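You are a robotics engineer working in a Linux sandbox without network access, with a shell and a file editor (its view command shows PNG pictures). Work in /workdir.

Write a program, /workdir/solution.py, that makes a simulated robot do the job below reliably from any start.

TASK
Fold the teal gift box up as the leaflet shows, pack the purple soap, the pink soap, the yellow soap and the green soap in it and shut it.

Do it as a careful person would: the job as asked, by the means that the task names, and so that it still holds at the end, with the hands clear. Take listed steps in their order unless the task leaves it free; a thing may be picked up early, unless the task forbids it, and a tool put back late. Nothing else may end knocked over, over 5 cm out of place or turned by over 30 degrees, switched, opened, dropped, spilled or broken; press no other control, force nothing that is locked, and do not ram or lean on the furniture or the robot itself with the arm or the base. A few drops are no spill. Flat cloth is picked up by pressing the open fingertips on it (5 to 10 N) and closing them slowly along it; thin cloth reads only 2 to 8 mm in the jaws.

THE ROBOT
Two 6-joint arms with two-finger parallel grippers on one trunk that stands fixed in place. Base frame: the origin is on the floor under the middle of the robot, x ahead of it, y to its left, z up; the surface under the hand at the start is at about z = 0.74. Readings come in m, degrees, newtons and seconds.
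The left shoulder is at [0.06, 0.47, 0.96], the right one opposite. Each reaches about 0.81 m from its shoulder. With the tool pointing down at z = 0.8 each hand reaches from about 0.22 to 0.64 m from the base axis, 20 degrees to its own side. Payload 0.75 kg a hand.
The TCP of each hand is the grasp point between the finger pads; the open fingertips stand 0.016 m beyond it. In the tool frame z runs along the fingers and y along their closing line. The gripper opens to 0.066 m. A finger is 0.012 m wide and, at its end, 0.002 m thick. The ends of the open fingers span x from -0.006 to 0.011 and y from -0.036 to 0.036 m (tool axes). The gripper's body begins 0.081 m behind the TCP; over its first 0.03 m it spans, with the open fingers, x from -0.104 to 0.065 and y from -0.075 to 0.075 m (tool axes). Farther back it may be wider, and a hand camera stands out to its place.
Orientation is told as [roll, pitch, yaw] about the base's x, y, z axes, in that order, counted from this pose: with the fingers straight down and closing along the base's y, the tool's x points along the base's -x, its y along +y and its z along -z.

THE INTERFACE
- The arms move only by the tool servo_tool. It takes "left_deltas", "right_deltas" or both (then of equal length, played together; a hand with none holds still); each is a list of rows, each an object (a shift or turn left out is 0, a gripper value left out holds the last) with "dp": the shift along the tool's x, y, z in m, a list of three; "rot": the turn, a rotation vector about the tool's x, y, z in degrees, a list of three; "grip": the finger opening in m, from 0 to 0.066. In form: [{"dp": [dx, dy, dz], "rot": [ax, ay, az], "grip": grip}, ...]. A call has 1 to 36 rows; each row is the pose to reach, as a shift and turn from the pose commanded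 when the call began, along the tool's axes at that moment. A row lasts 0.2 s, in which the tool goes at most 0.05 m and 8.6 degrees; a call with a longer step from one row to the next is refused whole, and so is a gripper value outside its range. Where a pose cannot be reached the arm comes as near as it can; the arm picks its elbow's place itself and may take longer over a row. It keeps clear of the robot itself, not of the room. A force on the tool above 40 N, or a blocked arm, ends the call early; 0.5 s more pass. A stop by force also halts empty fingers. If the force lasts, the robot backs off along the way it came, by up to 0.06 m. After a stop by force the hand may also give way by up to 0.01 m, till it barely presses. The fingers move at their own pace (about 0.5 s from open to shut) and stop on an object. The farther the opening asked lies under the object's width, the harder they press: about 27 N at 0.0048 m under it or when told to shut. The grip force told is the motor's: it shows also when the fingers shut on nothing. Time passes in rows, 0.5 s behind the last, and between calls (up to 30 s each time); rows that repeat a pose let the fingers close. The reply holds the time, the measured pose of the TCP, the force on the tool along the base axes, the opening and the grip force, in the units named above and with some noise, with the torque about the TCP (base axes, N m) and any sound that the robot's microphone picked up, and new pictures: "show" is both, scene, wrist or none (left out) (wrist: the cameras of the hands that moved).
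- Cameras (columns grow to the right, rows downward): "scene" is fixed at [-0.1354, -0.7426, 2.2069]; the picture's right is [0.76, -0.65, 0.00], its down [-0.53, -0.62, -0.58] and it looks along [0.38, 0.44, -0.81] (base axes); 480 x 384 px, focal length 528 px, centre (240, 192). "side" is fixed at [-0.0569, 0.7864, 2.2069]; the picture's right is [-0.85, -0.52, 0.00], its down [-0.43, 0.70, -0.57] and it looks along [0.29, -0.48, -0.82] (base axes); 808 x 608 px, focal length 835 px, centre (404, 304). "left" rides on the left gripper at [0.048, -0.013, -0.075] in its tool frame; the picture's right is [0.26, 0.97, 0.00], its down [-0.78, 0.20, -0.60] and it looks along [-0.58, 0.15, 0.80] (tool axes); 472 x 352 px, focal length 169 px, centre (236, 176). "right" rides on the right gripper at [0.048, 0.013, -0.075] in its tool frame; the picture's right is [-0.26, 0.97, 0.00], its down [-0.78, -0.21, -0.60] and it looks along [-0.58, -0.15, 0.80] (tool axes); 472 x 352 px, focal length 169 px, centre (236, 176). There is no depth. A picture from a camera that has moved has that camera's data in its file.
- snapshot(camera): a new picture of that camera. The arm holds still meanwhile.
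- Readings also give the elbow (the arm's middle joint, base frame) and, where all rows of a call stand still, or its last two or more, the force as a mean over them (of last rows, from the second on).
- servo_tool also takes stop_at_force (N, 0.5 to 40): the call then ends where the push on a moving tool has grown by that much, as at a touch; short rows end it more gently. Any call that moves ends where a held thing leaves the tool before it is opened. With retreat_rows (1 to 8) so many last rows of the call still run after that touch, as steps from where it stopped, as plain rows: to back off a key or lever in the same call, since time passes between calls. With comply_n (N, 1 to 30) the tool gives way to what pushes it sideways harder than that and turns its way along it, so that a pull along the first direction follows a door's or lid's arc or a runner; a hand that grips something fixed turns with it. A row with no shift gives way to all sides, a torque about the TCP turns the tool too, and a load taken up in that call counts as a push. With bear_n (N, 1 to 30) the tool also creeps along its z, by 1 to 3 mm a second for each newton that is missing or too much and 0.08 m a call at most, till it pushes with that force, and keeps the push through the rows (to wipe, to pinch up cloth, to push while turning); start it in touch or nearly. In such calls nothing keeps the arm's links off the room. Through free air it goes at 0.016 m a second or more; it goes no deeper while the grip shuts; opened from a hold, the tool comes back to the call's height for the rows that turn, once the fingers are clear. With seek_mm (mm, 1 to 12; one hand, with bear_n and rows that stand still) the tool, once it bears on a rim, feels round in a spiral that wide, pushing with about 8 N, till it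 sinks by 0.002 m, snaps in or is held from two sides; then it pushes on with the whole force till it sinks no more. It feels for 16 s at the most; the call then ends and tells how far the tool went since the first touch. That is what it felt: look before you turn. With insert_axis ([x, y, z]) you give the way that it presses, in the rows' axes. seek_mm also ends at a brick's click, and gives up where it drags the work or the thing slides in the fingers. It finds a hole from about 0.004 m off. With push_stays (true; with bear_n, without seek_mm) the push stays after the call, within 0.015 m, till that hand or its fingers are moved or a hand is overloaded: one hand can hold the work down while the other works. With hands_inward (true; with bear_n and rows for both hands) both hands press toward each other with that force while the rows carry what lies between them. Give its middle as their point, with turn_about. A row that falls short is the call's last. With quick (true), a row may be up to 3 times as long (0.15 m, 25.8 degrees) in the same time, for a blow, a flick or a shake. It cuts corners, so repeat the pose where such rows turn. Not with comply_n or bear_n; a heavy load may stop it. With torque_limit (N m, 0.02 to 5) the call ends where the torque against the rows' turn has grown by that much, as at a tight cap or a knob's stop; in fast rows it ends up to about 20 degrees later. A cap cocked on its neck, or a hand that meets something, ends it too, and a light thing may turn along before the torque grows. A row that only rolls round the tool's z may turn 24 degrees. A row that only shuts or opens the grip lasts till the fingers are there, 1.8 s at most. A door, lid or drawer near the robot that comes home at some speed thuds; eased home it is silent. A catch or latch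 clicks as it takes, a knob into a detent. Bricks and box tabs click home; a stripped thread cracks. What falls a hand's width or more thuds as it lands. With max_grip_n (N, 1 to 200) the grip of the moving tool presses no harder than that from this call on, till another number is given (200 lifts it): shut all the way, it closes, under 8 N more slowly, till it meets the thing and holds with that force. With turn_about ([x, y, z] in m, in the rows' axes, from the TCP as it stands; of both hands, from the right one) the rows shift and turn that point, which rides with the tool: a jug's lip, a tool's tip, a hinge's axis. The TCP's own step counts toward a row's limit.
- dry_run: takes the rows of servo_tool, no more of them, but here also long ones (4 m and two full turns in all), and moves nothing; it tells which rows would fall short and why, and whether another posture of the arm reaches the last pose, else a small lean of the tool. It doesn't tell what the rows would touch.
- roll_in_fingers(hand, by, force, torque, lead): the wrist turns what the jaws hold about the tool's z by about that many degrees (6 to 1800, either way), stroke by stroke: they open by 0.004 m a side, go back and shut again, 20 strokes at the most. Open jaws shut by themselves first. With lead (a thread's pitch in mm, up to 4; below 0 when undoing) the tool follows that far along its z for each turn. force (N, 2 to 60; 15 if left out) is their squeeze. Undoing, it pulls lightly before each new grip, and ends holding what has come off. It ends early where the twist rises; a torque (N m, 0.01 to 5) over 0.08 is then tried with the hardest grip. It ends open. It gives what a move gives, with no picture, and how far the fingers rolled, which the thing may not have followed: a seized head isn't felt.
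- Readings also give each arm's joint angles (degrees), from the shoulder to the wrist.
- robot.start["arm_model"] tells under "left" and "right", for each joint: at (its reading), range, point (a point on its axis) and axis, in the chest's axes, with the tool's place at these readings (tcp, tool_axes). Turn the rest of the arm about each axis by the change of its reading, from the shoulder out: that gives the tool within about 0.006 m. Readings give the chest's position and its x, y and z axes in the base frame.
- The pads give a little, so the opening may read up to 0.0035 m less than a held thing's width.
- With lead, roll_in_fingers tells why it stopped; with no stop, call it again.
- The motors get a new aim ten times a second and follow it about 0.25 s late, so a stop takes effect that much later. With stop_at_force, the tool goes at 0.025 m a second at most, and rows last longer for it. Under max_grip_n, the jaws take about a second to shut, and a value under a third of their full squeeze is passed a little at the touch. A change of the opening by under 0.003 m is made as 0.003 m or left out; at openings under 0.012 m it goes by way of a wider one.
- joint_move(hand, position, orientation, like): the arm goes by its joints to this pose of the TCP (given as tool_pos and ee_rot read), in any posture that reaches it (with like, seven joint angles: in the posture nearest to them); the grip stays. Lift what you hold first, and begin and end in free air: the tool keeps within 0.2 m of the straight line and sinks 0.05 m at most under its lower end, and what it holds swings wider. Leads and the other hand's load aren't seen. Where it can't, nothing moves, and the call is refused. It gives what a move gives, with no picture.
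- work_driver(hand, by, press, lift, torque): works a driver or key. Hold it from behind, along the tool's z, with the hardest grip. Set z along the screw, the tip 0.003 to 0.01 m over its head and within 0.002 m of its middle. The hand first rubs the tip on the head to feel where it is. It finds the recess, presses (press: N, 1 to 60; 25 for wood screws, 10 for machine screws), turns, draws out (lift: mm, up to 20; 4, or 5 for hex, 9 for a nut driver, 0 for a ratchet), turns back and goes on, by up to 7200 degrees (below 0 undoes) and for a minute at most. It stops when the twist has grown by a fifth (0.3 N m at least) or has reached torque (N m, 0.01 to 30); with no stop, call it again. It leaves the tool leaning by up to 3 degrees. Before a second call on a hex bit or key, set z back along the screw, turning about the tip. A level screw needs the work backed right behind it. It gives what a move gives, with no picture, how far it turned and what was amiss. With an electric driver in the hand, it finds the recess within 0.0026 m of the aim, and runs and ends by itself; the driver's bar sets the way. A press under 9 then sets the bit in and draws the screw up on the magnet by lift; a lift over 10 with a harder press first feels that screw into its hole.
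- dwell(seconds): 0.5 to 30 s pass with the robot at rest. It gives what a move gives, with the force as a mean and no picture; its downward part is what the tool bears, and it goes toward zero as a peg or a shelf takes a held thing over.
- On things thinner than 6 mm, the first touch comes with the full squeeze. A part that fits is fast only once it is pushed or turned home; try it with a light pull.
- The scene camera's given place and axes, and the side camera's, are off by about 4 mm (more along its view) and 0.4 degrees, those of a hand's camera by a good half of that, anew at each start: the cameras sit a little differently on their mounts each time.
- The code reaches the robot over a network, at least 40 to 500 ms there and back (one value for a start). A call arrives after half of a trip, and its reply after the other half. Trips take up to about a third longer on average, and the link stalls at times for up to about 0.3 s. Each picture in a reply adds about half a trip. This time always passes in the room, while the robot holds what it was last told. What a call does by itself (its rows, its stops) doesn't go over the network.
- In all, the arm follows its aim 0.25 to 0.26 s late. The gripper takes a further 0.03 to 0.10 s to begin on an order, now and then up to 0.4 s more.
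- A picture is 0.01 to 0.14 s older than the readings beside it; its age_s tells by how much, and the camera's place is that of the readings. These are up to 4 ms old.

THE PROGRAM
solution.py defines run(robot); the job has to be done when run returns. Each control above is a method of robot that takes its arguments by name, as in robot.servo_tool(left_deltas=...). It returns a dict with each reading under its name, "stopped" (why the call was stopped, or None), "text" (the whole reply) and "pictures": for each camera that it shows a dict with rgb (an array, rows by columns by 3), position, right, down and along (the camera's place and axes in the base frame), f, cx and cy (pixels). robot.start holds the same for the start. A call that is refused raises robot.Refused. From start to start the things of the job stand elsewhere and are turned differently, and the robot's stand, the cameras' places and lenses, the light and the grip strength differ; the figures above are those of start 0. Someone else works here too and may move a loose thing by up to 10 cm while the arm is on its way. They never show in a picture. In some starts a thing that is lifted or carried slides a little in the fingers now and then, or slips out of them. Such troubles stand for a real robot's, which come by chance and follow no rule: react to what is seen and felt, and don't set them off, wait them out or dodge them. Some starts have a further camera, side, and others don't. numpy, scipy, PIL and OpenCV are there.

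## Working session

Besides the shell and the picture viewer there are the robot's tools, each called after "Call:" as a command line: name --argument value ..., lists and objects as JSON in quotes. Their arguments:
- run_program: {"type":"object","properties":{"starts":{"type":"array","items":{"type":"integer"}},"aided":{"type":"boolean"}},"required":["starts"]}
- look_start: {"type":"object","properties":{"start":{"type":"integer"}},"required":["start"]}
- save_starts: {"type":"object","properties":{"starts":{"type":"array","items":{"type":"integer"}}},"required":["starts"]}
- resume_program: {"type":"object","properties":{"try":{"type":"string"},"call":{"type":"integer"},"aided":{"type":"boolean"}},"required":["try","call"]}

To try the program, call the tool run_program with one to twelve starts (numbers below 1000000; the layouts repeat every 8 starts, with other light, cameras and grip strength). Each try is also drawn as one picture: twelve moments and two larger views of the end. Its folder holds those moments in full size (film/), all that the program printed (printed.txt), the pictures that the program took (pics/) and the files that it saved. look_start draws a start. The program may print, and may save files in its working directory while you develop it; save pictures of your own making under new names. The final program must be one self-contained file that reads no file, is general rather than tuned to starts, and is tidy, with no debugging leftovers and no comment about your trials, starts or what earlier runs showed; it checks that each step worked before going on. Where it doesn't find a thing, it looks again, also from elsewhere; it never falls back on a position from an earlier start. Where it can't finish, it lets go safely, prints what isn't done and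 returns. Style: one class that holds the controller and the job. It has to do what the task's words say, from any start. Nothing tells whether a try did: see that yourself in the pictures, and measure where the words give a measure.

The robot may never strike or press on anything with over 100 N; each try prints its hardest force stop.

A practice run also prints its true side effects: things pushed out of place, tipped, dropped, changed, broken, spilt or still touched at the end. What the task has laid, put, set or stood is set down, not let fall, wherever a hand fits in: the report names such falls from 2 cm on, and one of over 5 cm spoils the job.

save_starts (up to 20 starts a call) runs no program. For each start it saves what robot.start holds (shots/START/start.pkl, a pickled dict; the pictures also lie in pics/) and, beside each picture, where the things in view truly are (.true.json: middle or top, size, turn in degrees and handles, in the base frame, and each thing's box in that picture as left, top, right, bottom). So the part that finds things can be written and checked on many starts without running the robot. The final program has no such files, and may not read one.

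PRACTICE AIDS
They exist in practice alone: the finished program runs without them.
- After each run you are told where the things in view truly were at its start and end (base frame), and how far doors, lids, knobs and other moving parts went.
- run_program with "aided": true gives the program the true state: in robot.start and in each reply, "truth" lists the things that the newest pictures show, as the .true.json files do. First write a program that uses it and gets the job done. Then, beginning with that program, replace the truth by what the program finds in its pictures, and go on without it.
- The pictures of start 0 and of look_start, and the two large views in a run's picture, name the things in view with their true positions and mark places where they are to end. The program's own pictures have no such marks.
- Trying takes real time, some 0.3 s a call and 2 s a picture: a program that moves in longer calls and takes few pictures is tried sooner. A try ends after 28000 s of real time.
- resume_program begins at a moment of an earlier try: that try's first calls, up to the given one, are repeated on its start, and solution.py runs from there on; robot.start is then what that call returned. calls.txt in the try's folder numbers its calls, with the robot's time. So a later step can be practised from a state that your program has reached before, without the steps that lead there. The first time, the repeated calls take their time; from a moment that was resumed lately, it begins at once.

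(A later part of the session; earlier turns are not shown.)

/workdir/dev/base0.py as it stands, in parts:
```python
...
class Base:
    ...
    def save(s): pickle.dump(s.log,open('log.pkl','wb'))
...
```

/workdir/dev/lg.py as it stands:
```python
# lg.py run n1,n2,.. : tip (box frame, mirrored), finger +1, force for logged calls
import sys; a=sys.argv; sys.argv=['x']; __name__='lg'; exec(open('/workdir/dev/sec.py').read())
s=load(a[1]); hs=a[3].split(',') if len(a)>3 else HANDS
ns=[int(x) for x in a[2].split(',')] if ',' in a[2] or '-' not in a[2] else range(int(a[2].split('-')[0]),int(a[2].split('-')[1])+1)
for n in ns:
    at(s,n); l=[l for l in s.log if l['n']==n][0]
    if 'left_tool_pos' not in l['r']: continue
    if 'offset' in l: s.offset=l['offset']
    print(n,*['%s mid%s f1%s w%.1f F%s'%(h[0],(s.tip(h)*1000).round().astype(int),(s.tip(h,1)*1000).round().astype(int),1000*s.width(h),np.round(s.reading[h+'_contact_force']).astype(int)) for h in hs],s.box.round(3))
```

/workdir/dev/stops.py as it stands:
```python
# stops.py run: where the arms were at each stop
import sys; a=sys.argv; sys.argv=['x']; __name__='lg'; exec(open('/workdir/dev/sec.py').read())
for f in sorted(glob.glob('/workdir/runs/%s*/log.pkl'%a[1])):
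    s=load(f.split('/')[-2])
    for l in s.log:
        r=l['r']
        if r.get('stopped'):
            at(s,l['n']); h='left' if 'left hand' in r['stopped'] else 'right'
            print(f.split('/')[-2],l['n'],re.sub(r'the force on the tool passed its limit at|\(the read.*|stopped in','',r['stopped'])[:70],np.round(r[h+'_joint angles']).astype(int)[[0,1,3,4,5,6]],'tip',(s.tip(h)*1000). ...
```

Call:
run_program --starts '[1,2,5,6,7,8]' --aided true

```text
start 1: the program ran to its end; ended at 640 s after 251 calls; force stops 2, the hardest at 41 N; side effects: none; picture: runs/067_start1/film.png
truly, at the start (base frame, m): teal gift box middle [0.38, 0.002, 0.741], turned -94.0 degrees; purple soap middle [0.305, 0.281, 0.749], turned -85.0 degrees; teal gift box inside top [0.382, 0.001, 0.743], turned -94.0 degrees; pink soap middle [0.574, 0.206, 0.749], turned -94.0 degrees; yellow soap middle [0.306, -0.218, 0.749], turned -99.0 degrees; green soap middle [0.549, -0.213, 0.749], turned -49.0 degrees; teal gift box right side middle [0.371, -0.13, 0.741], turned to 0.0 degrees (shut 90.0, open 0.0); teal gift box right front ear middle [0.29, -0.124, 0.741], turned to 0.0 degrees (shut 90.0, open 0.0); teal gift box right back ear middle [0.45, -0.136, 0.741], turned to 0.0 degrees (shut 90.0, open 0.0); teal gift box front wall middle [0.301, 0.007, 0.741], turned to -0.0 degrees (shut 90.0, open 0.0); teal gift box wall top middle [0.277, 0.009, 0.741], turned to -0.0 degrees (shut 90.0, open 0.0); teal gift box inner wall middle [0.254, 0.011, 0.741], turned to -0.0 degrees (shut 90.0, open 0.0); teal gift box back wall middle [0.46, -0.004, 0.741], turned to -0.0 degrees (shut 90.0, open 0.0); teal gift box right lid wing middle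 [0.528, -0.131, 0.741], turned to 0.0 degrees (shut 90.0, open 0.0); teal gift box left front ear middle [0.309, 0.139, 0.741], turned to 0.0 degrees (shut 90.0, open 0.0); teal gift box left side middle [0.39, 0.133, 0.741], turned to 0.0 degrees (shut 90.0, open 0.0)
truly, at the end (base frame, m): teal gift box middle [0.43, 0.012, 0.742], turned -99.0 degrees; purple soap middle [0.305, 0.281, 0.749], turned -85.0 degrees; teal gift box inside top [0.431, 0.012, 0.743], turned -99.0 degrees; pink soap middle [0.561, 0.241, 0.749], turned -91.0 degrees; yellow soap middle [0.393, -0.253, 0.749], turned -92.0 degrees; green soap middle [0.549, -0.255, 0.749], turned -91.0 degrees; teal gift box left front ear middle [0.387, 0.118, 0.771], turned to 84.3 degrees (shut 90.0, open 0.0); teal gift box left side middle [0.448, 0.131, 0.76], turned to 63.5 degrees (shut 90.0, open 0.0); teal gift box right side middle [0.412, -0.102, 0.762], turned to 78.7 degrees (shut 90.0, open 0.0); teal gift box right front ear middle [0.357, -0.068, 0.767], turned to 82.8 degrees (shut 90.0, open 0.0); teal gift box right back ear middle [0.472, -0.089, 0.766], turned to 85.0 degrees (shut 90.0, open 0.0); teal gift box left back ear middle [0.502, 0.102, 0.77], turned to 84.5 degrees (shut 90.0, open 0.0); teal gift box inner wall middle [0.333, 0.027, 0.78], turned to 26.6 degrees (shut 90.0, open 0.0); teal gift box wall top middle [0.332, 0.027, 0.757], turned to 53.8 degrees (shut 90.0, open 0.0); teal gift box front wall middle [0.352, 0.024, 0.748], turned to 17.8 degrees (shut 90.0, open 0.0); teal gift box right lid wing middle [0.566, -0.133, 0.742], turned to 1.4 degrees (shut 90.0, open 0.0)
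truly, parts that move: teal gift box right side turns from 90 (shut) to 0 (open) degrees: 0 at the start, 0 to 132.5 on the way, 78.7 at the end; teal gift box right front ear turns from 90 (shut) to 0 (open) degrees: 0 at the start, 0 to 139.7 on the way, 82.8 at the end; teal gift box right back ear turns from 90 (shut) to 0 (open) degrees: 0 at the start, -0.4 to 144 on the way, 85 at the end; teal gift box front wall turns from 90 (shut) to 0 (open) degrees: -0 at the start, -4.4 to 91.9 on the way, 17.8 at the end; teal gift box wall top turns from 90 (shut) to 0 (open) degrees: -0 at the start, -0 to 96.6 on the way, 53.8 at the end; teal gift box inner wall turns from 90 (shut) to 0 (open) degrees: -0 at the start, -0 to 64.7 on the way, 26.6 at the end; teal gift box back wall turns from 90 (shut) to 0 (open) degrees: -0 at the start, -0.2 to 1.2 on the way, 0 at the end; teal gift box right lid wing turns from 90 (shut) to 0 (open) degrees: 0 at the start, 0 to 1.5 on the way, 1.4 at the end
lock front: the left hand holds 19.8 mm
lock front: the arm was stopped: stopped in row 9 (right hand): the force on the tool passed its limit at 41 N (the readings are from after the stop);
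lock front: the left hand holds 20.8 mm
lock front: the arm was stopped: stopped in row 7 (right hand): the force on the tool passed its limit at 40 N (the readings are from after the stop);
Trouble the front and the top and the inner does not stay folded
SUMMARY done 4 calls 251 back=0 front=18 inner=27 lbe=84 lfe=84 ls=64 lw=1 lid=-0 rbe=85 rfe=83 rs=79 rw=1 top=54 tuck=0

start 2: the program ran to its end; ended at 604 s after 262 calls; force stops 4, the hardest at 40 N; side effects: none; picture: runs/067_start2/film.png
truly, at the start (base frame, m): teal gift box middle [0.395, 0.04, 0.741], turned -89.0 degrees; purple soap middle [0.426, 0.257, 0.749], turned -124.0 degrees; teal gift box inside top [0.397, 0.04, 0.743], turned -89.0 degrees; pink soap middle [0.587, 0.273, 0.749], turned -65.0 degrees; yellow soap middle [0.304, -0.189, 0.749], turned -130.0 degrees; green soap middle [0.476, -0.22, 0.749], turned -68.0 degrees; teal gift box left side middle [0.392, 0.172, 0.741], turned to 0.0 degrees (shut 90.0, open 0.0); teal gift box left front ear middle [0.311, 0.17, 0.741], turned to 0.0 degrees (shut 90.0, open 0.0); teal gift box left back ear middle [0.471, 0.173, 0.741], turned to 0.0 degrees (shut 90.0, open 0.0); teal gift box right front ear middle [0.317, -0.094, 0.741], turned to 0.0 degrees (shut 90.0, open 0.0); teal gift box right side middle [0.399, -0.093, 0.741], turned to 0.0 degrees (shut 90.0, open 0.0); teal gift box front wall middle [0.316, 0.038, 0.741], turned to -0.0 degrees (shut 90.0, open 0.0); teal gift box wall top middle [0.292, 0.037, 0.741], turned to -0.0 degrees (shut 90.0, open 0.0); teal gift box left lid wing middle [0.549, 0.165, 0.741], turned to 0.0 degrees (shut 90.0, open 0.0); teal gift box inner wall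 middle [0.268, 0.037, 0.741], turned to -0.0 degrees (shut 90.0, open 0.0); teal gift box back wall middle [0.475, 0.041, 0.741], turned to -0.0 degrees (shut 90.0, open 0.0)
truly, at the end (base frame, m): teal gift box middle [0.422, -0.004, 0.741], turned -94.0 degrees; purple soap middle [0.426, 0.257, 0.749], turned -124.0 degrees; teal gift box inside top [0.424, -0.004, 0.743], turned -94.0 degrees; pink soap middle [0.587, 0.273, 0.749], turned -65.0 degrees; yellow soap middle [0.312, -0.25, 0.749], turned -90.0 degrees; green soap middle [0.475, -0.248, 0.749], turned -90.0 degrees; teal gift box right side middle [0.414, -0.119, 0.762], turned to 79.8 degrees (shut 90.0, open 0.0); teal gift box left front ear middle [0.37, 0.091, 0.767], turned to 84.1 degrees (shut 90.0, open 0.0); teal gift box right front ear middle [0.358, -0.09, 0.766], turned to 84.7 degrees (shut 90.0, open 0.0); teal gift box left side middle [0.43, 0.112, 0.762], turned to 77.0 degrees (shut 90.0, open 0.0); teal gift box right back ear middle [0.473, -0.1, 0.766], turned to 85.0 degrees (shut 90.0, open 0.0); teal gift box left back ear middle [0.486, 0.085, 0.767], turned to 84.1 degrees (shut 90.0, open 0.0); teal gift box inner wall middle [0.351, 0.0, 0.795], turned to 31.1 degrees (shut 90.0, open 0.0); teal gift box wall top middle [0.337, 0.001, 0.776], turned to 50.5 degrees (shut 90.0, open 0.0); teal gift box front wall middle [0.35, 0.001, 0.757], turned to 49.9 degrees (shut 90.0, open 0.0); teal gift box right lid wing middle [0.57, -0.136, 0.742], turned to 0.5 degrees (shut 90.0, open 0.0)
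truly, parts that move: teal gift box left side turns from 90 (shut) to 0 (open) degrees: 0 at the start, 0 to 129.9 on the way, 77 at the end; teal gift box left front ear turns from 90 (shut) to 0 (open) degrees: 0 at the start, 0 to 142.1 on the way, 84.1 at the end; teal gift box left back ear turns from 90 (shut) to 0 (open) degrees: 0 at the start, 0 to 142.9 on the way, 84.1 at the end; teal gift box right front ear turns from 90 (shut) to 0 (open) degrees: 0 at the start, 0 to 143.1 on the way, 84.7 at the end; teal gift box right side turns from 90 (shut) to 0 (open) degrees: 0 at the start, 0 to 134.1 on the way, 79.8 at the end; teal gift box front wall turns from 90 (shut) to 0 (open) degrees: -0 at the start, -3.1 to 92 on the way, 49.9 at the end; teal gift box wall top turns from 90 (shut) to 0 (open) degrees: -0 at the start, -2.9 to 98.1 on the way, 50.5 at the end; teal gift box left lid wing turns from 90 (shut) to 0 (open) degrees: 0 at the start, 0 to 0.5 on the way, 0.5 at the end
lock front: the arm was stopped: stopped in row 5 (left hand): the force on the tool passed its limit at 40 N (the readings are from after the stop); 
lock front: the left hand holds 22.1 mm
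lock front: the arm was stopped: stopped in row 5 (left hand): the force on the tool passed its limit at 40 N (the readings are from after the stop); 
lock front: the arm was stopped: stopped in row 32 (left hand): the force on the tool passed its limit at 40 N (the readings are from after the stop);
Trouble the front and the top and the inner does not stay folded
SUMMARY done 4 calls 262 back=0 front=50 inner=31 lbe=84 lfe=84 ls=77 lw=0 lid=0 rbe=85 rfe=85 rs=80 rw=0 top=50

start 5: the program ran to its end; ended at 1112 s after 431 calls; force stops 0; side effects: none; picture: runs/067_start5/film.png
truly, at the start (base frame, m): teal gift box middle [0.403, 0.03, 0.741], turned -87.0 degrees; purple soap middle [0.4, 0.305, 0.749], turned -98.0 degrees; teal gift box inside top [0.404, 0.03, 0.743], turned -87.0 degrees; pink soap middle [0.583, 0.272, 0.749], turned -66.0 degrees; yellow soap middle [0.308, -0.215, 0.749], turned -73.0 degrees; green soap middle [0.587, -0.198, 0.749], turned -85.0 degrees; teal gift box right front ear middle [0.329, -0.106, 0.741], turned to 0.0 degrees (shut 90.0, open 0.0); teal gift box right side middle [0.41, -0.102, 0.741], turned to 0.0 degrees (shut 90.0, open 0.0); teal gift box left side middle [0.395, 0.162, 0.741], turned to 0.0 degrees (shut 90.0, open 0.0); teal gift box left front ear middle [0.314, 0.157, 0.741], turned to 0.0 degrees (shut 90.0, open 0.0); teal gift box front wall middle [0.323, 0.025, 0.741], turned to -0.0 degrees (shut 90.0, open 0.0); teal gift box wall top middle [0.299, 0.024, 0.741], turned to -0.0 degrees (shut 90.0, open 0.0); teal gift box left back ear middle [0.474, 0.166, 0.741], turned to 0.0 degrees (shut 90.0, open 0.0); teal gift box right back ear middle [0.489, -0.097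, 0.741], turned to 0.0 degrees (shut 90.0, open 0.0); teal gift box inner wall middle [0.276, 0.023, 0.741], turned to -0.0 degrees (shut 90.0, open 0.0); teal gift box back wall middle [0.482, 0.034, 0.741], turned to -0.0 degrees (shut 90.0, open 0.0)
truly, at the end (base frame, m): teal gift box middle [0.367, 0.043, 0.741], turned -178.0 degrees; purple soap middle [0.443, 0.041, 0.752], turned -178.0 degrees; teal gift box inside top [0.367, 0.041, 0.743], turned -178.0 degrees; pink soap middle [0.394, 0.039, 0.752], turned -178.0 degrees; yellow soap middle [0.295, 0.041, 0.752], turned -179.0 degrees; green soap middle [0.344, 0.038, 0.752], turned -178.0 degrees; teal gift box wall top middle [0.366, 0.099, 0.783], turned to 82.5 degrees (shut 90.0, open 0.0); teal gift box front wall middle [0.365, 0.102, 0.762], turned to 89.3 degrees (shut 90.0, open 0.0); teal gift box inner wall middle [0.366, 0.095, 0.763], turned to 96.4 degrees (shut 90.0, open 0.0); teal gift box lid flap middle [0.366, 0.091, 0.762], turned to 84.4 degrees (shut 90.0, open 0.0); teal gift box left front ear middle [0.451, 0.102, 0.762], turned to 89.5 degrees (shut 90.0, open 0.0); teal gift box lid middle [0.368, 0.036, 0.78], turned to 95.0 degrees (shut 90.0, open 0.0); teal gift box back wall middle [0.369, -0.017, 0.762], turned to 87.1 degrees (shut 90.0, open 0.0); teal gift box left lid wing middle [0.472, 0.042, 0.766], turned to 99.8 degrees (shut 90.0, open 0.0); teal gift box left side middle [0.479, 0.047, 0.762], turned to 89.8 degrees (shut 90.0, open 0.0); teal gift box left back ear middle [0.458, -0.01, 0.762], turned to 89.3 degrees (shut 90.0, open 0.0)
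truly, parts that move: teal gift box right front ear turns from 90 (shut) to 0 (open) degrees: 0 at the start, 0 to 141.9 on the way, 89.5 at the end; teal gift box right side turns from 90 (shut) to 0 (open) degrees: 0 at the start, -0.1 to 132.1 on the way, 89.1 at the end; teal gift box left side turns from 90 (shut) to 0 (open) degrees: 0 at the start, -0.1 to 130 on the way, 89.8 at the end; teal gift box left front ear turns from 90 (shut) to 0 (open) degrees: 0 at the start, 0 to 141.2 on the way, 89.5 at the end; teal gift box front wall turns from 90 (shut) to 0 (open) degrees: -0 at the start, -3.2 to 91.9 on the way, 89.3 at the end; teal gift box wall top turns from 90 (shut) to 0 (open) degrees: -0 at the start, -0 to 94 on the way, 82.5 at the end; teal gift box left back ear turns from 90 (shut) to 0 (open) degrees: 0 at the start, -0.4 to 144.1 on the way, 89.3 at the end; teal gift box right back ear turns from 90 (shut) to 0 (open) degrees: 0 at the start, -0.5 to 144.2 on the way, 90.8 at the end
SUMMARY done 9 calls 431 back=87 front=89 inner=96 lbe=91 lfe=90 ls=90 lw=100 lid=95 rbe=91 rfe=90 rs=89 rw=98 top=82 tuck=84

start 6: the program ran to its end; ended at 589 s after 233 calls; force stops 2, the hardest at 43 N; side effects: none; picture: runs/067_start6/film.png
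truly, at the start (base frame, m): teal gift box middle [0.401, 0.014, 0.741], turned -93.0 degrees; purple soap middle [0.382, 0.235, 0.749], turned -72.0 degrees; teal gift box inside top [0.403, 0.014, 0.743], turned -93.0 degrees; pink soap middle [0.556, 0.276, 0.749], turned -66.0 degrees; yellow soap middle [0.467, -0.233, 0.749], turned -88.0 degrees; green soap middle [0.616, -0.274, 0.749], turned -95.0 degrees; teal gift box left side middle [0.409, 0.146, 0.741], turned to 0.0 degrees (shut 90.0, open 0.0); teal gift box left front ear middle [0.327, 0.15, 0.741], turned to 0.0 degrees (shut 90.0, open 0.0); teal gift box left back ear middle [0.487, 0.141, 0.741], turned to 0.0 degrees (shut 90.0, open 0.0); teal gift box front wall middle [0.322, 0.018, 0.741], turned to -0.0 degrees (shut 90.0, open 0.0); teal gift box wall top middle [0.298, 0.019, 0.741], turned to -0.0 degrees (shut 90.0, open 0.0); teal gift box back wall middle [0.481, 0.009, 0.741], turned to -0.0 degrees (shut 90.0, open 0.0); teal gift box inner wall middle [0.274, 0.021, 0.741], turned to -0.0 degrees (shut 90.0, open 0.0); teal gift box left lid wing middle [0.564, 0.127, 0.741], turned to 0.0 degrees (shut 90.0, open 0.0); teal gift box right front ear middle [0.313, -0.114, 0.741], turned to 0.0 degrees (shut 90.0, open 0.0); teal gift box right side middle [0.394, -0.118, 0.741], turned to 0.0 degrees (shut 90.0, open 0.0)
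truly, at the end (base frame, m): teal gift box middle [0.409, 0.013, 0.742], turned -89.0 degrees; purple soap middle [0.374, 0.252, 0.749], turned -89.0 degrees; teal gift box inside top [0.411, 0.013, 0.743], turned -89.0 degrees; pink soap middle [0.556, 0.276, 0.749], turned -66.0 degrees; yellow soap middle [0.467, -0.233, 0.749], turned -88.0 degrees; green soap middle [0.616, -0.274, 0.749], turned -95.0 degrees; teal gift box left side middle [0.407, 0.129, 0.762], turned to 77.4 degrees (shut 90.0, open 0.0); teal gift box left front ear middle [0.348, 0.103, 0.767], turned to 81.0 degrees (shut 90.0, open 0.0); teal gift box right side middle [0.411, -0.103, 0.762], turned to 77.2 degrees (shut 90.0, open 0.0); teal gift box right front ear middle [0.353, -0.079, 0.767], turned to 85.1 degrees (shut 90.0, open 0.0); teal gift box left back ear middle [0.466, 0.107, 0.766], turned to 84.6 degrees (shut 90.0, open 0.0); teal gift box right back ear middle [0.469, -0.079, 0.767], turned to 85.5 degrees (shut 90.0, open 0.0); teal gift box inner wall middle [0.342, 0.012, 0.793], turned to 36.4 degrees (shut 90.0, open 0.0); teal gift box wall top middle [0.326, 0.011, 0.777], turned to 51.6 degrees (shut 90.0, open 0.0); teal gift box front wall middle [0.338, 0.012, 0.758], turned to 52.4 degrees (shut 90.0, open 0.0); teal gift box left lid wing middle [0.564, 0.138, 0.742], turned to 0.6 degrees (shut 90.0, open 0.0)
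truly, parts that move: teal gift box left side turns from 90 (shut) to 0 (open) degrees: 0 at the start, -0.1 to 130.8 on the way, 77.4 at the end; teal gift box left front ear turns from 90 (shut) to 0 (open) degrees: 0 at the start, 0 to 144.1 on the way, 81 at the end; teal gift box left back ear turns from 90 (shut) to 0 (open) degrees: 0 at the start, 0 to 143.4 on the way, 84.6 at the end; teal gift box front wall turns from 90 (shut) to 0 (open) degrees: -0 at the start, -3.4 to 91.9 on the way, 52.4 at the end; teal gift box wall top turns from 90 (shut) to 0 (open) degrees: -0 at the start, -0.4 to 96 on the way, 51.6 at the end; teal gift box back wall turns from 90 (shut) to 0 (open) degrees: -0 at the start, -0.4 to 0.5 on the way, -0 at the end; teal gift box inner wall turns from 90 (shut) to 0 (open) degrees: -0 at the start, -0.4 to 67.2 on the way, 36.4 at the end; teal gift box left lid wing turns from 90 (shut) to 0 (open) degrees: 0 at the start, 0 to 0.6 on the way, 0.6 at the end
lock front: the left hand holds 19.3 mm
lock front: the arm was stopped: stopped in row 9 (right hand): the force on the tool passed its limit at 43 N (the readings are from after the stop);
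lock front: the left hand holds 19.0 mm
lock front: the arm was stopped: stopped in row 30 (right hand): the force on the tool passed its limit at 42 N (the readings are from after the stop)
Trouble the front and the top and the inner does not stay folded
SUMMARY done 4 calls 233 back=-0 front=52 inner=36 lbe=85 lfe=81 ls=77 lw=1 lid=-0 rbe=86 rfe=85 rs=77 rw=0 top=52

start 7: the program ran to its end; ended at 582 s after 252 calls; force stops 2, the hardest at 40 N; side effects: none; picture: runs/067_start7/film.png
truly, at the start (base frame, m): teal gift box middle [0.402, -0.002, 0.741], turned -84.0 degrees; purple soap middle [0.443, 0.202, 0.749], turned -75.0 degrees; teal gift box inside top [0.404, -0.002, 0.743], turned -84.0 degrees; pink soap middle [0.613, 0.293, 0.749], turned -123.0 degrees; yellow soap middle [0.379, -0.273, 0.749], turned -95.0 degrees; green soap middle [0.563, -0.224, 0.749], turned -65.0 degrees; teal gift box right front ear middle [0.335, -0.142, 0.741], turned to 0.0 degrees (shut 90.0, open 0.0); teal gift box right side middle [0.416, -0.133, 0.741], turned to 0.0 degrees (shut 90.0, open 0.0); teal gift box left side middle [0.388, 0.13, 0.741], turned to 0.0 degrees (shut 90.0, open 0.0); teal gift box front wall middle [0.323, -0.01, 0.741], turned to -0.0 degrees (shut 90.0, open 0.0); teal gift box wall top middle [0.299, -0.013, 0.741], turned to -0.0 degrees (shut 90.0, open 0.0); teal gift box inner wall middle [0.276, -0.015, 0.741], turned to -0.0 degrees (shut 90.0, open 0.0); teal gift box left front ear middle [0.307, 0.121, 0.741], turned to 0.0 degrees (shut 90.0, open 0.0); teal gift box left back ear middle [0.467, 0.137, 0.741], turned to 0.0 degrees (shut 90.0, open 0.0); teal gift box right back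 ear middle [0.494, -0.125, 0.741], turned to 0.0 degrees (shut 90.0, open 0.0); teal gift box back wall middle [0.481, 0.006, 0.741], turned to -0.0 degrees (shut 90.0, open 0.0)
truly, at the end (base frame, m): teal gift box middle [0.434, 0.016, 0.742], turned -100.0 degrees; purple soap middle [0.433, 0.253, 0.749], turned -90.0 degrees; teal gift box inside top [0.436, 0.016, 0.743], turned -100.0 degrees; pink soap middle [0.613, 0.293, 0.749], turned -123.0 degrees; yellow soap middle [0.379, -0.273, 0.749], turned -95.0 degrees; green soap middle [0.555, -0.244, 0.749], turned -90.0 degrees; teal gift box left front ear middle [0.39, 0.117, 0.767], turned to 77.5 degrees (shut 90.0, open 0.0); teal gift box right side middle [0.413, -0.098, 0.762], turned to 78.2 degrees (shut 90.0, open 0.0); teal gift box left side middle [0.454, 0.13, 0.762], turned to 77.5 degrees (shut 90.0, open 0.0); teal gift box right front ear middle [0.36, -0.063, 0.767], turned to 83.9 degrees (shut 90.0, open 0.0); teal gift box right back ear middle [0.474, -0.086, 0.766], turned to 85.3 degrees (shut 90.0, open 0.0); teal gift box inner wall middle [0.336, 0.034, 0.778], turned to 25.6 degrees (shut 90.0, open 0.0); teal gift box left back ear middle [0.507, 0.097, 0.766], turned to 84.7 degrees (shut 90.0, open 0.0); teal gift box wall top middle [0.335, 0.034, 0.755], turned to 54.6 degrees (shut 90.0, open 0.0); teal gift box front wall middle [0.356, 0.03, 0.747], turned to 14.1 degrees (shut 90.0, open 0.0); teal gift box right lid wing middle [0.567, -0.132, 0.742], turned to 0.5 degrees (shut 90.0, open 0.0)
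truly, parts that move: teal gift box right front ear turns from 90 (shut) to 0 (open) degrees: 0 at the start, 0 to 141.8 on the way, 83.9 at the end; teal gift box right side turns from 90 (shut) to 0 (open) degrees: 0 at the start, -0.1 to 131.7 on the way, 78.2 at the end; teal gift box left side turns from 90 (shut) to 0 (open) degrees: 0 at the start, -0.1 to 130.9 on the way, 77.5 at the end; teal gift box front wall turns from 90 (shut) to 0 (open) degrees: -0 at the start, -3.2 to 91.8 on the way, 14.1 at the end; teal gift box wall top turns from 90 (shut) to 0 (open) degrees: -0 at the start, -0 to 96.9 on the way, 54.6 at the end; teal gift box inner wall turns from 90 (shut) to 0 (open) degrees: -0 at the start, -0 to 61.8 on the way, 25.6 at the end; teal gift box left front ear turns from 90 (shut) to 0 (open) degrees: 0 at the start, 0 to 143.6 on the way, 77.5 at the end; teal gift box left back ear turns from 90 (shut) to 0 (open) degrees: 0 at the start, -0.3 to 144.1 on the way, 84.7 at the end
lock front: the left hand holds 20.6 mm
lock front: the arm was stopped: stopped in row 9 (right hand): the force on the tool passed its limit at 40 N (the readings are from after the stop);
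lock front: the left hand holds 4.2 mm
lock front: the arm was stopped: stopped in row 7 (right hand): the force on the tool passed its limit at 40 N (the readings are from after the stop);
Trouble the front and the top and the inner does not stay folded
SUMMARY done 4 calls 252 back=0 front=14 inner=26 lbe=85 lfe=78 ls=78 lw=0 lid=0 rbe=85 rfe=84 rs=78 rw=0 top=55 tuck=0

start 8: the program ran to its end; ended at 273 s after 145 calls; force stops 3, the hardest at 41 N; side effects: none; picture: runs/067_start8/film.png
truly, at the start (base frame, m): teal gift box middle [0.388, -0.002, 0.741], turned -101.0 degrees; purple soap middle [0.404, 0.27, 0.749], turned -46.0 degrees; teal gift box inside top [0.389, -0.002, 0.743], turned -101.0 degrees; pink soap middle [0.604, 0.185, 0.749], turned -60.0 degrees; yellow soap middle [0.395, -0.284, 0.749], turned -68.0 degrees; green soap middle [0.506, -0.23, 0.749], turned -107.0 degrees; teal gift box right side middle [0.363, -0.131, 0.741], turned to 0.0 degrees (shut 90.0, open 0.0); teal gift box right front ear middle [0.283, -0.116, 0.741], turned to 0.0 degrees (shut 90.0, open 0.0); teal gift box right back ear middle [0.441, -0.146, 0.741], turned to 0.0 degrees (shut 90.0, open 0.0); teal gift box left front ear middle [0.333, 0.143, 0.741], turned to 0.0 degrees (shut 90.0, open 0.0); teal gift box front wall middle [0.309, 0.013, 0.741], turned to -0.0 degrees (shut 90.0, open 0.0); teal gift box wall top middle [0.286, 0.018, 0.741], turned to -0.0 degrees (shut 90.0, open 0.0); teal gift box left side middle [0.413, 0.128, 0.741], turned to 0.0 degrees (shut 90.0, open 0.0); teal gift box inner wall middle [0.263, 0.022, 0.741], turned to -0.0 degrees (shut 90.0, open 0.0); teal gift box back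 wall middle [0.466, -0.017, 0.741], turned to -0.0 degrees (shut 90.0, open 0.0); teal gift box right lid wing middle [0.519, -0.151, 0.741], turned to 0.0 degrees (shut 90.0, open 0.0)
truly, at the end (base frame, m): teal gift box middle [0.28, 0.016, 0.742], turned -91.0 degrees; purple soap middle [0.404, 0.27, 0.749], turned -46.0 degrees; teal gift box inside top [0.282, 0.016, 0.743], turned -91.0 degrees; pink soap middle [0.555, 0.248, 0.749], turned -90.0 degrees; yellow soap middle [0.395, -0.284, 0.749], turned -68.0 degrees; green soap middle [0.515, -0.25, 0.749], turned -90.0 degrees; teal gift box left back ear middle [0.36, 0.146, 0.748], turned to 0.0 degrees (shut 90.0, open 0.0); teal gift box right back ear middle [0.358, -0.117, 0.742], turned to 0.0 degrees (shut 90.0, open 0.0); teal gift box left lid wing middle [0.438, 0.136, 0.742], turned to 0.0 degrees (shut 90.0, open 0.0); teal gift box right lid wing middle [0.435, -0.108, 0.742], turned to 0.0 degrees (shut 90.0, open 0.0); teal gift box left side middle [0.281, 0.147, 0.748], turned to 18.5 degrees (shut 90.0, open 0.0); teal gift box right side middle [0.278, -0.117, 0.742], turned to 0.0 degrees (shut 90.0, open 0.0); teal gift box back wall middle [0.36, 0.015, 0.742], turned to -0.0 degrees (shut 90.0, open 0.0); teal gift box lid middle [0.434, 0.014, 0.742], turned to 0.0 degrees (shut 90.0, open 0.0); teal gift box left front ear middle [0.2, 0.147, 0.749], turned to 1.2 degrees (shut 90.0, open 0.0); teal gift box right front ear middle [0.197, -0.115, 0.742], turned to 0.0 degrees (shut 90.0, open 0.0)
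truly, parts that move: teal gift box right side turns from 90 (shut) to 0 (open) degrees: 0 at the start, -0.1 to 0.1 on the way, 0 at the end; teal gift box right front ear turns from 90 (shut) to 0 (open) degrees: 0 at the start, 0 to 0 on the way, 0 at the end; teal gift box right back ear turns from 90 (shut) to 0 (open) degrees: 0 at the start, 0 to 0 on the way, 0 at the end; teal gift box left front ear turns from 90 (shut) to 0 (open) degrees: 0 at the start, 0 to 8.8 on the way, 1.2 at the end; teal gift box front wall turns from 90 (shut) to 0 (open) degrees: -0 at the start, -0 to -0 on the way, -0 at the end; teal gift box wall top turns from 90 (shut) to 0 (open) degrees: -0 at the start, -0 to -0 on the way, -0 at the end; teal gift box left side turns from 90 (shut) to 0 (open) degrees: 0 at the start, -0.1 to 39.3 on the way, 18.5 at the end; teal gift box inner wall turns from 90 (shut) to 0 (open) degrees: -0 at the start, -0 to -0 on the way, -0 at the end
start side: the arm was stopped: out of reach
start side: the arm was stopped: stopped in row 7 (right hand): the force on the tool passed its limit at 40 N (the readings are from after the stop);
start side: the arm was stopped: out of reach
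start side: the arm was stopped: stopped in row 8 (left hand): the force on the tool passed its limit at 40 N (the readings are from after the stop); 
start side: the arm was stopped: out of reach
start side: the arm was stopped: stopped in row 3 (left hand): the force on the tool passed its limit at 41 N (the readings are from after the stop); 
Trouble the right side and the right front ear does not stay folded
SUMMARY done 1 calls 145 back=-0 front=-0 inner=-0 lbe=0 lfe=1 ls=18 lw=0 lid=0 rbe=0 rfe=0 rs=0 rw=0 top=-0 tuck=0
```

```bash
cd /workdir; for r in 1 2 5 6 7; do echo "== $r"; awk '/== ck 3/{f=1} f' runs/067_start$r/out.txt | grep -v "shift_box\|  >\|radius\|== ck" | head -12 | cut -c1-175; done
```

```text
== 1
163 app:raise_front a0.98 n514 mv [ 1 -1  0] err [ 0.8 -1.9 -0.1] 
170 front up | front=79 lbe=85 lfe=86 ls=77 rfe=87 rs=78 top=2 | ([0.34, 0.001, 0.741], -3.0, 0) | err L [-2  6 -8] R [3 1 2] Ft -0.1 -0.4
175 ins:fold a0.97 n485 mv [ 3  4 -1] err [-1.2 -0.4 -0.1] front=42~1(38.2)
188 app:roll_front a0.98 n329 mv [1 0 0] err [ 0.5 -0.4  0.3] 
195 roll | front=92 inner=27 lfe=102 ls=83 rfe=114 rs=88 top=60 | ([0.4, -0.002, 0.741], -3.0, 0) | err L [ 0 -3  5] R [ 8 -1  4] Ft 2.2 -0.7
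196 roll | inner=35 ls=84 rfe=110 top=62 | ([0.4, -0.002, 0.741], -3.0, 0) | err L [ 1 -4 14] R [ 9 -1  4] Ft 1.9 -0.7
197 roll | front=88 inner=50 lfe=90 ls=90 rfe=90 top=97 | ([0.4, -0.002, 0.741], -3.0, 0) | err L [ 8  4 -1] R [ 8 -1  4] Ft -0.5 -0.6
198 roll | inner=61 | ([0.399, -0.001, 0.741], -3.0, 0) | err L [11  5  1] R [8 0 4] Ft -0.7 -0.6
199 roll | inner=63 | ([0.399, -0.001, 0.741], -3.0, 0) | err L [14  5  3] R [8 0 4] Ft -0.8 -0.6
lock front: the left hand holds 19.8 mm
206 ins:fold a0.96 n549 mv [ 9 12 -2] err [ 0.3  0.5 -0.1] front=48~1(49.5) top=49~3(49.1) inner=14~3(33.4)
209 app:roll_front a0.98 n422 mv [ 1 -1  0] err [ 1.  -0.4  0.2] 
== 2
150 app:raise_front a0.96 n537 mv [0 0 0] err [ 0.5 -0.6  0. ] 
157 front up | front=74 inner=-5 lbe=85 ls=77 rfe=86 rs=80 top=-3 | ([0.334, 0.003, 0.743], -2.0, 1) | err L [ -2   8 -13] R [4 1 4] Ft -0.4 -0.5
162 ins:fold a0.98 n511 mv [ 5  2 -2] err [-0.4  0.2 -0.2] front=36~1(33.3)
175 app:roll_front a0.97 n379 mv [1 0 0] err [0.7 0.4 0.2] 
182 roll | front=92 inner=8 lfe=108 ls=84 rfe=117 rs=88 top=71 | ([0.406, 0.003, 0.741], -4.0, 0) | err L [-1 -3  5] R [12 -3  5] Ft 2.6 -1.4
lock front: the arm was stopped: stopped in row 5 (left hand): the force on the tool passed its limit at 40 N (the readings are from after the stop); the commanded pose is now
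189 ins:fold a0.97 n666 mv [ 55  -6 -10] err [ 2.3  1.6 -0.4] front=51~1(51.4) top=35~3(37.0) inner=6~3(1.4)
202 app:roll_front a0.98 n361 mv [ 0 -1  0] err [ 1.4 -0.4  0.2] 
209 roll | inner=11 lfe=100 ls=90 rfe=96 top=87 | ([0.389, 0.008, 0.741], -1.0, 0) | err L [-1  1 -1] R [1 4 4] Ft 1.9 0.8
210 roll | inner=21 lfe=94 ls=91 rfe=94 rs=90 top=96 | ([0.389, 0.008, 0.741], -1.0, 0) | err L [ 0  1 -1] R [1 4 4] Ft 1.3 0.8
211 roll | inner=48 rfe=92 top=98 | ([0.389, 0.009, 0.741], -1.0, 0) | err L [ 1  3 -4] R [1 4 4] Ft 0.6 0.8
212 roll | front=90 inner=57 lfe=91 rfe=91 | ([0.39, 0.009, 0.741], -1.0, 0) | err L [3 3 0] R [1 4 4] Ft 0.4 0.8
== 5
150 app:raise_front a0.98 n499 mv [ 0 -1  0] err [ 0.4 -0.3  0.2] 
157 front up | front=84 lbe=85 lfe=88 ls=77 rfe=88 rs=78 top=2 | ([0.335, 0.009, 0.741], 1.0, 0) | err L [-3  4 -5] R [1 1 0] Ft 0.4 -0.2
162 ins:fold a0.98 n513 mv [1 2 0] err [-0.7  0.5  0.1] front=44~1(39.9)
175 app:roll_front a0.97 n370 mv [1 1 0] err [0.6 0.7 0.3] 
182 roll | front=92 inner=52 lfe=99 ls=79 rfe=117 rs=88 top=40 | ([0.398, 0.009, 0.741], -1.0, 0) | err L [-1 -3  5] R [7 1 4] Ft 2.4 -0.4
183 roll | front=89 inner=85 lfe=92 ls=81 rfe=90 top=34 | ([0.398, 0.009, 0.741], -1.0, 0) | err L [9 2 1] R [6 1 4] Ft 0.2 -0.4
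187 roll | inner=108 lfe=89 ls=84 | ([0.397, 0.009, 0.741], -1.0, 0) | err L [8 3 0] R [7 1 4] Ft -0.2 -0.3
190 roll | inner=123 ls=86 top=39 | ([0.397, 0.009, 0.741], -1.0, 0) | err L [ 8  5 -3] R [7 2 4] Ft -0.6 -0.3
192 roll | top=50 | ([0.396, 0.009, 0.741], 0.0, 0) | err L [ 7  6 -3] R [7 2 4] Ft -0.4 -0.3
193 squeezed | front=91 top=58 | ([0.396, 0.009, 0.741], 0.0, 0) | err L [ 5  6 -4] R [7 2 4] Ft -0.2 -0.3
199 app:press_top a0.93 n221 mv [ 6 -1  0] err [-0.3 -1.8  0.3] 
201 press 10.0 [-3.2, -7.1, 25.5] [-0.0515  0.0715  0.0478]
== 6
139 app:raise_front a0.97 n516 mv [ 1 -1  0] err [ 1.3 -0.3  0.3] 
146 front up | front=84 lbe=85 lfe=88 ls=78 rfe=88 rs=77 top=2 | ([0.332, 0.008, 0.741], 1.0, 0) | err L [-3  3 -6] R [2 0 2] Ft 0.3 -0.3
151 ins:fold a0.97 n484 mv [-1  2  0] err [-0.9  1.1  0.2] front=42~1(39.7)
164 app:roll_front a0.97 n353 mv [1 0 0] err [ 1.  -0.   0.6] 
171 roll | front=92 inner=26 lfe=102 ls=82 rfe=117 rs=88 top=59 | ([0.399, 0.003, 0.741], -1.0, 0) | err L [-1 -3  6] R [ 8 -2  3] Ft 2.5 -0.9
172 roll | inner=36 ls=84 rfe=111 top=61 | ([0.399, 0.003, 0.741], -1.0, 0) | err L [ 1 -4 14] R [ 8 -2  3] Ft 1.9 -0.9
173 roll | front=88 inner=52 lfe=90 ls=90 rfe=89 top=96 | ([0.398, 0.004, 0.741], -1.0, 0) | err L [ 9  6 -2] R [ 8 -2  3] Ft -0.5 -0.8
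175 roll | inner=64 | ([0.398, 0.003, 0.741], 0.0, 0) | err L [11  5  1] R [ 8 -2  3] Ft -0.8 -0.8
176 roll | top=94 | ([0.398, 0.003, 0.741], 0.0, 0) | err L [14  5  3] R [ 8 -2  3] Ft -1.2 -0.8
lock front: the left hand holds 19.3 mm
183 ins:fold a0.97 n697 mv [3 2 1] err [-0.8  0.4  0. ] front=53~1(52.6) top=68~2(53.5) inner=21~3(36.4)
186 app:roll_front a0.98 n434 mv [ 2 -1  0] err [ 1.  -0.4  0.5] 
== 7
164 app:raise_front a0.98 n501 mv [2 0 0] err [1.3 0.1 0.1] 
171 front up | front=82 lbe=85 lfe=87 ls=77 rfe=87 rs=78 top=2 | ([0.333, 0.007, 0.741], 0.0, 0) | err L [-4  5 -6] R [2 1 2] Ft 0.1 -0.3
176 ins:fold a0.97 n489 mv [0 3 0] err [-0.3  0.7 -0.2] front=40~1(38.2)
189 app:roll_front a0.97 n345 mv [2 0 0] err [ 1.1 -0.9  0.3] 
196 roll | front=92 inner=20 lfe=102 ls=83 rfe=112 rs=88 top=62 | ([0.4, 0.005, 0.741], -2.0, 0) | err L [ 1 -2  6] R [8 0 4] Ft 1.9 -0.6
197 roll | inner=43 ls=84 rfe=107 top=60 | ([0.4, 0.005, 0.741], -2.0, 0) | err L [ 2 -3 12] R [8 0 4] Ft 1.4 -0.5
198 roll | front=88 inner=54 lfe=90 ls=90 rfe=89 rs=90 top=95 | ([0.399, 0.005, 0.741], -2.0, 0) | err L [ 8  4 -2] R [8 0 4] Ft -0.5 -0.5
199 roll | inner=60 top=97 | ([0.398, 0.005, 0.741], -1.0, 0) | err L [11  4  1] R [7 1 4] Ft -0.8 -0.4
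200 roll |  | ([0.398, 0.005, 0.741], -1.0, 0) | err L [14  4  3] R [7 1 4] Ft -1.0 -0.4
lock front: the left hand holds 20.6 mm
207 ins:fold a0.97 n584 mv [4 5 1] err [ 0.4  0.  -0.2] front=51~1(52.3) top=51~2(55.1) inner=0~10(33.2)
210 app:roll_front a0.97 n412 mv [ 1 -1  1] err [ 1.6 -1.2  0.4] 
```

```bash
cd /workdir && awk '/== ck 1/{f=1} f' runs/067_start8/out.txt | head -32 | cut -c1-215; python3 dev/stops.py 067
```

```text
== ck 1 call 39 t 86.2
42 app:shift_box a0.99 n232 mv [1 1 0] err [-0.1  0.4  0. ] 
49 ins:shift_box a0.99 n362 mv [ 4 -2  0] err [-0.5 -0.5 -0.2] 
  > 50 every row is in reach
  > 51 every row is in reach
51 finger at -0.07462869257557544 0.0
54 app:start_side a0.99 n360 mv [-1  0  0] err [-1.3 -0.7 -0. ] 
  > 58 left hand out of reach, approached as far as the arm can: row 5 (row 5: the arm would meet the robot's body; short by 0.005 m and 0.0 degrees)
start side: the arm was stopped: out of reach
64 ins:fold a0.97 n357 mv [-5 -6  0] err [-0.3 -0.5  0.2] ls=1~1(0.1) lfe=-1~2(0.0)
  > 65 left hand would fall short: row 3 (row 3: the arm would meet the robot's body; short by 0.005 m and 0.0 degrees; no clear posture reaches the last pose from her
  > 66 left hand would fall short: row 3 (row 3: the arm would meet the robot's body; short by 0.005 m and 0.0 degrees; no clear posture reaches the last pose from her
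66 finger at -0.06387757314033901 0.005
69 app:start_side a0.99 n348 mv [1 0 0] err [ 0.4 -0.7  0.2] 
  > 72 stopped in row 7 (right hand): the force on the tool passed its limit at 40 N (the readings are from after the stop); the commanded pose is now the measured one
start side: the arm was stopped: stopped in row 7 (right hand): the force on the tool passed its limit at 40 N (the readings are from after the stop); the commanded pose is now the measured one
78 ins:fold a0.97 n363 mv [2 9 0] err [-1.2 -0.3 -0.1] ls=2~1(0.1) lfe=-1~2(0.0)
  > 79 left hand would fall short: row 3 (row 3: the arm would meet the robot's body; short by 0.003 m and 0.0 degrees; no clear posture reaches the last pose from her
  > 80 left hand would fall short: row 3 (row 3: the arm would meet the robot's body; short by 0.003 m and 0.0 degrees; no clear posture reaches the last pose from her
80 finger at -0.06868862214923285 0.003
83 app:start_side a0.99 n362 mv [1 0 0] err [-0.6 -0.6  0.1] 
88 side started | lfe=9 ls=39 | ([0.292, 0.001, 0.741], 0.0, 0) | err L [ 0  7 -5] R [-1  0  2] Ft -1.3 0.2
92 ins:fold a0.98 n364 mv [1 3 0] err [-0.9  0.2  0.1] ls=19~1(18.6) lfe=1~2(1.3)
  > 93 every row is in reach
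  > 94 every row is in reach
94 finger at -0.0737220593955463 0.0
97 app:start_side a0.99 n349 mv [0 0 0] err [-1.4  0.2  0. ] 
  > 101 right hand out of reach, approached as far as the arm can: row 5 (row 5: the arm would meet the robot's body; short by 0.003 m and 0.0 degrees)
start side: the arm was stopped: out of reach
107 ins:fold a0.99 n366 mv [-7  7  0] err [-0.8 -0.4  0.2] rs=1~1(0.1) rfe=-6~3(0.0)
110 app:shift_box a0.99 n209 mv [1 1 0] err [0.2 0.3 0.2] 
  > 112 stopped in row 8 (left hand): the force on the tool passed its limit at 40 N (the readings are from after the stop); the commanded pose is now the measured one
067_start1 213  row 9 (right hand):  41 N  [42 52 66 10 70 39] tip [ 17 111   4] f1 [ 17 112   4] box [ 0.394  0.018 -1.791]
067_start1 245  row 7 (right hand):  40 N  [45 44 82 10 50 46] tip [-13 100   4] f1 [-13 125   1] box [ 0.422  0.017 -7.923]
067_start2 183  row 5 (left hand):  40 N  [ 57  32 101  -6  25 -30] tip [-62  39  44] f1 [-43  41  49] box [ 0.408  0.    -4.019]
067_start2 215  row 2 (right hand):  40 N  [42 51 68  8 68 43] tip [ 26 115   4] f1 [ 26 124   4] box [ 0.39   0.008 -0.151]
067_start2 241  row 5 (left hand):  40 N  [ 55  32  99  -1  26 -36] tip [-28  41  52] f1 [-10  42  57] box [ 0.391  0.003 -1.057]
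067_start2 256  row 32 (left hand):  40 N  [ 60  31 104 -39  20   1] tip [-63  43  48] f1 [-43  45  58] box [ 0.42  -0.004 -3.205]
067_start5 184  row 5 (left hand): the held thing left the tool; the commanded pose i [ 52  35  98  11  29 -48] tip [-46  45  20] f1 [-31  46  22] box
067_start5 185  row 1 (left hand): the held thing left the tool; the commanded pose i [ 52  35  98  12  29 -49] tip [-46  46  20] f1 [-32  46  21] box
067_start5 186  row 1 (left hand): the held thing left the tool; the commanded pose i [ 52  35  98  12  29 -49] tip [-46  46  20] f1 [-32  46  21] box
067_start5 188  row 4 (left hand): the held thing left the tool; the commanded pose i [ 51  37  97  18  33 -54] tip [-50  48  11] f1 [-40  48  11] box
067_start5 189  row 1 (left hand): the held thing left the tool; the commanded pose i [ 51  37  97  18  33 -54] tip [-50  49  11] f1 [-40  49  11] box
067_start5 191  row 3 (left hand): the held thing left the tool; the commanded pose i [ 51  37  96  20  34 -55] tip [-53  50   9] f1 [-46  50   9] box
067_start6 174  row 4 (left hand): the held thing left the tool; the commanded pose i [ 51  37  96  17  34 -48] tip [-49  52  15] f1 [-39  52  15] box
067_start6 190  row 9 (right hand):  43 N  [43 50 69 10 64 40] tip [ 17 110   3] f1 [ 17 111   3] box [0.387 0.004 1.348]
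067_start6 207  row 5 (left hand): the held thing left the tool; the commanded pose i [ 56  35 100  -4  26 -26] tip [-68  44  17] f1 [-49  45  21] box
067_start6 227  row 30 (right hand):  42 N  [42 52 65 10 66 40] tip [ 18 111   3] f1 [ 18 112   3] box [0.402 0.006 0.031]
067_start7 214  row 9 (right hand):  40 N  [43 52 66  7 68 39] tip [ 17 111   4] f1 [ 17 112   4] box [0.392 0.006 1.327]
067_start7 246  row 7 (right hand):  40 N  [46 44 81  7 48 53] tip [ -4 106   4] f1 [ -5 130   1] box [  0.428   0.013 -10.587]
067_start8 72  row 7 (right hand):  40 N  [ 60  38  99  29  25 -60] tip [-9 11  7] f1 [16 10  7] box [0.287 0.002 0.215]
067_start8 112  row 8 (left hand):  40 N  [ 49  30 111   7  35  41] tip [ 29 141   5] f1 [ 28 165   2] box [ 0.28   0.011 -0.493]
067_start8 139  row 3 (left hand):  41 N  [ 50  30 112   8  34  42] tip [ 30 132   5] f1 [ 29 158   2] box [ 0.275  0.017 -0.493]
```

```bash
cd /workdir && python3 dev/sec.py 067_start1 195,196,197 0 -0.04 4200 && cp /tmp/v.png /tmp/a.png && python3 dev/sec.py 067_start5 182,183,187 0 -0.04 4200 && python3 -c "
from PIL import Image
a=Image.open('/tmp/a.png');b=Image.open('/tmp/v.png');W=Image.new('RGB',(1500,840));W.paste(a,(0,0));W.paste(b,(0,420));W.save('/tmp/v.png')"; python3 dev/lg.py 067_start1 194-200 left;python3 dev/lg.py 067_start5 181-193 left
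```

```text
194 l mid[-54  39  46] f1[-36  42  55] w41.8 F[-5  3 13] [ 0.392  0.003  0.741 -2.097]
195 l mid[-52  40  40] f1[-32  42  48] w41.8 F[-9  9 15] [ 0.392  0.003  0.741 -2.097]
196 l mid[-51  40  40] f1[-33  41  44] w37.5 F[-15  17  26] [ 0.392  0.003  0.741 -2.097]
197 l mid[-48  49  17] f1[-33  49  19] w29.8 F[-3  4  8] [ 0.392  0.003  0.741 -2.097]
198 l mid[-48  50  14] f1[-38  50  14] w21.1 F[-4  9 12] [ 0.391  0.003  0.741 -1.485]
199 l mid[-48  50  14] f1[-38  50  14] w20.1 F[-1  4 11] [ 0.391  0.003  0.741 -1.485]
200 l mid[-49  50  14] f1[-39  50  14] w19.8 F[-2  4 12] [ 0.391  0.003  0.741 -1.485]
181 l mid[-53  40  46] f1[-35  42  55] w41.8 F[-6  6 12] [ 0.393  0.003  0.74  -1.734]
182 l mid[-50  39  39] f1[-31  41  47] w41.4 F[-9  6 13] [ 0.393  0.003  0.74  -1.734]
183 l mid[-41  45  28] f1[-22  46  32] w39.2 F[-2  2  6] [ 0.393  0.003  0.74  -1.734]
184 l mid[-46  45  20] f1[-31  46  22] w29.2 F[-2  2 -1] [ 0.393  0.003  0.74  -1.734]
185 l mid[-46  46  20] f1[-32  46  21] w28.9 F[-1  2  1] [ 0.393  0.003  0.74  -1.625]
186 l mid[-46  46  20] f1[-32  46  21] w28.9 F[-2  3  0] [ 0.393  0.003  0.74  -1.625]
187 l mid[-46  46  18] f1[-31  46  20] w28.9 F[ 4 -4  7] [ 0.392  0.003  0.74  -1.427]
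188 l mid[-50  48  11] f1[-40  48  11] w20.7 F[-2  1  0] [ 0.392  0.004  0.74  -1.226]
189 l mid[-50  49  11] f1[-40  49  11] w20.0 F[-2  2  1] [ 0.392  0.003  0.74  -1.226]
190 l mid[-50  48  11] f1[-40  49  11] w19.6 F[ 4 -3  7] [ 0.392  0.003  0.74  -1.226]
191 l mid[-53  50   9] f1[-46  50   9] w13.3 F[0 2 0] [ 0.391  0.003  0.74  -0.612]
192 l mid[-53  50   8] f1[-46  50   8] w13.3 F[1 0 4] [ 0.391  0.004  0.74  -0.612]
193 l mid[-55  50   8] f1[-51  50   8] w8.1 F[-4  6  5] [ 0.391  0.004  0.74  -0.612]
```

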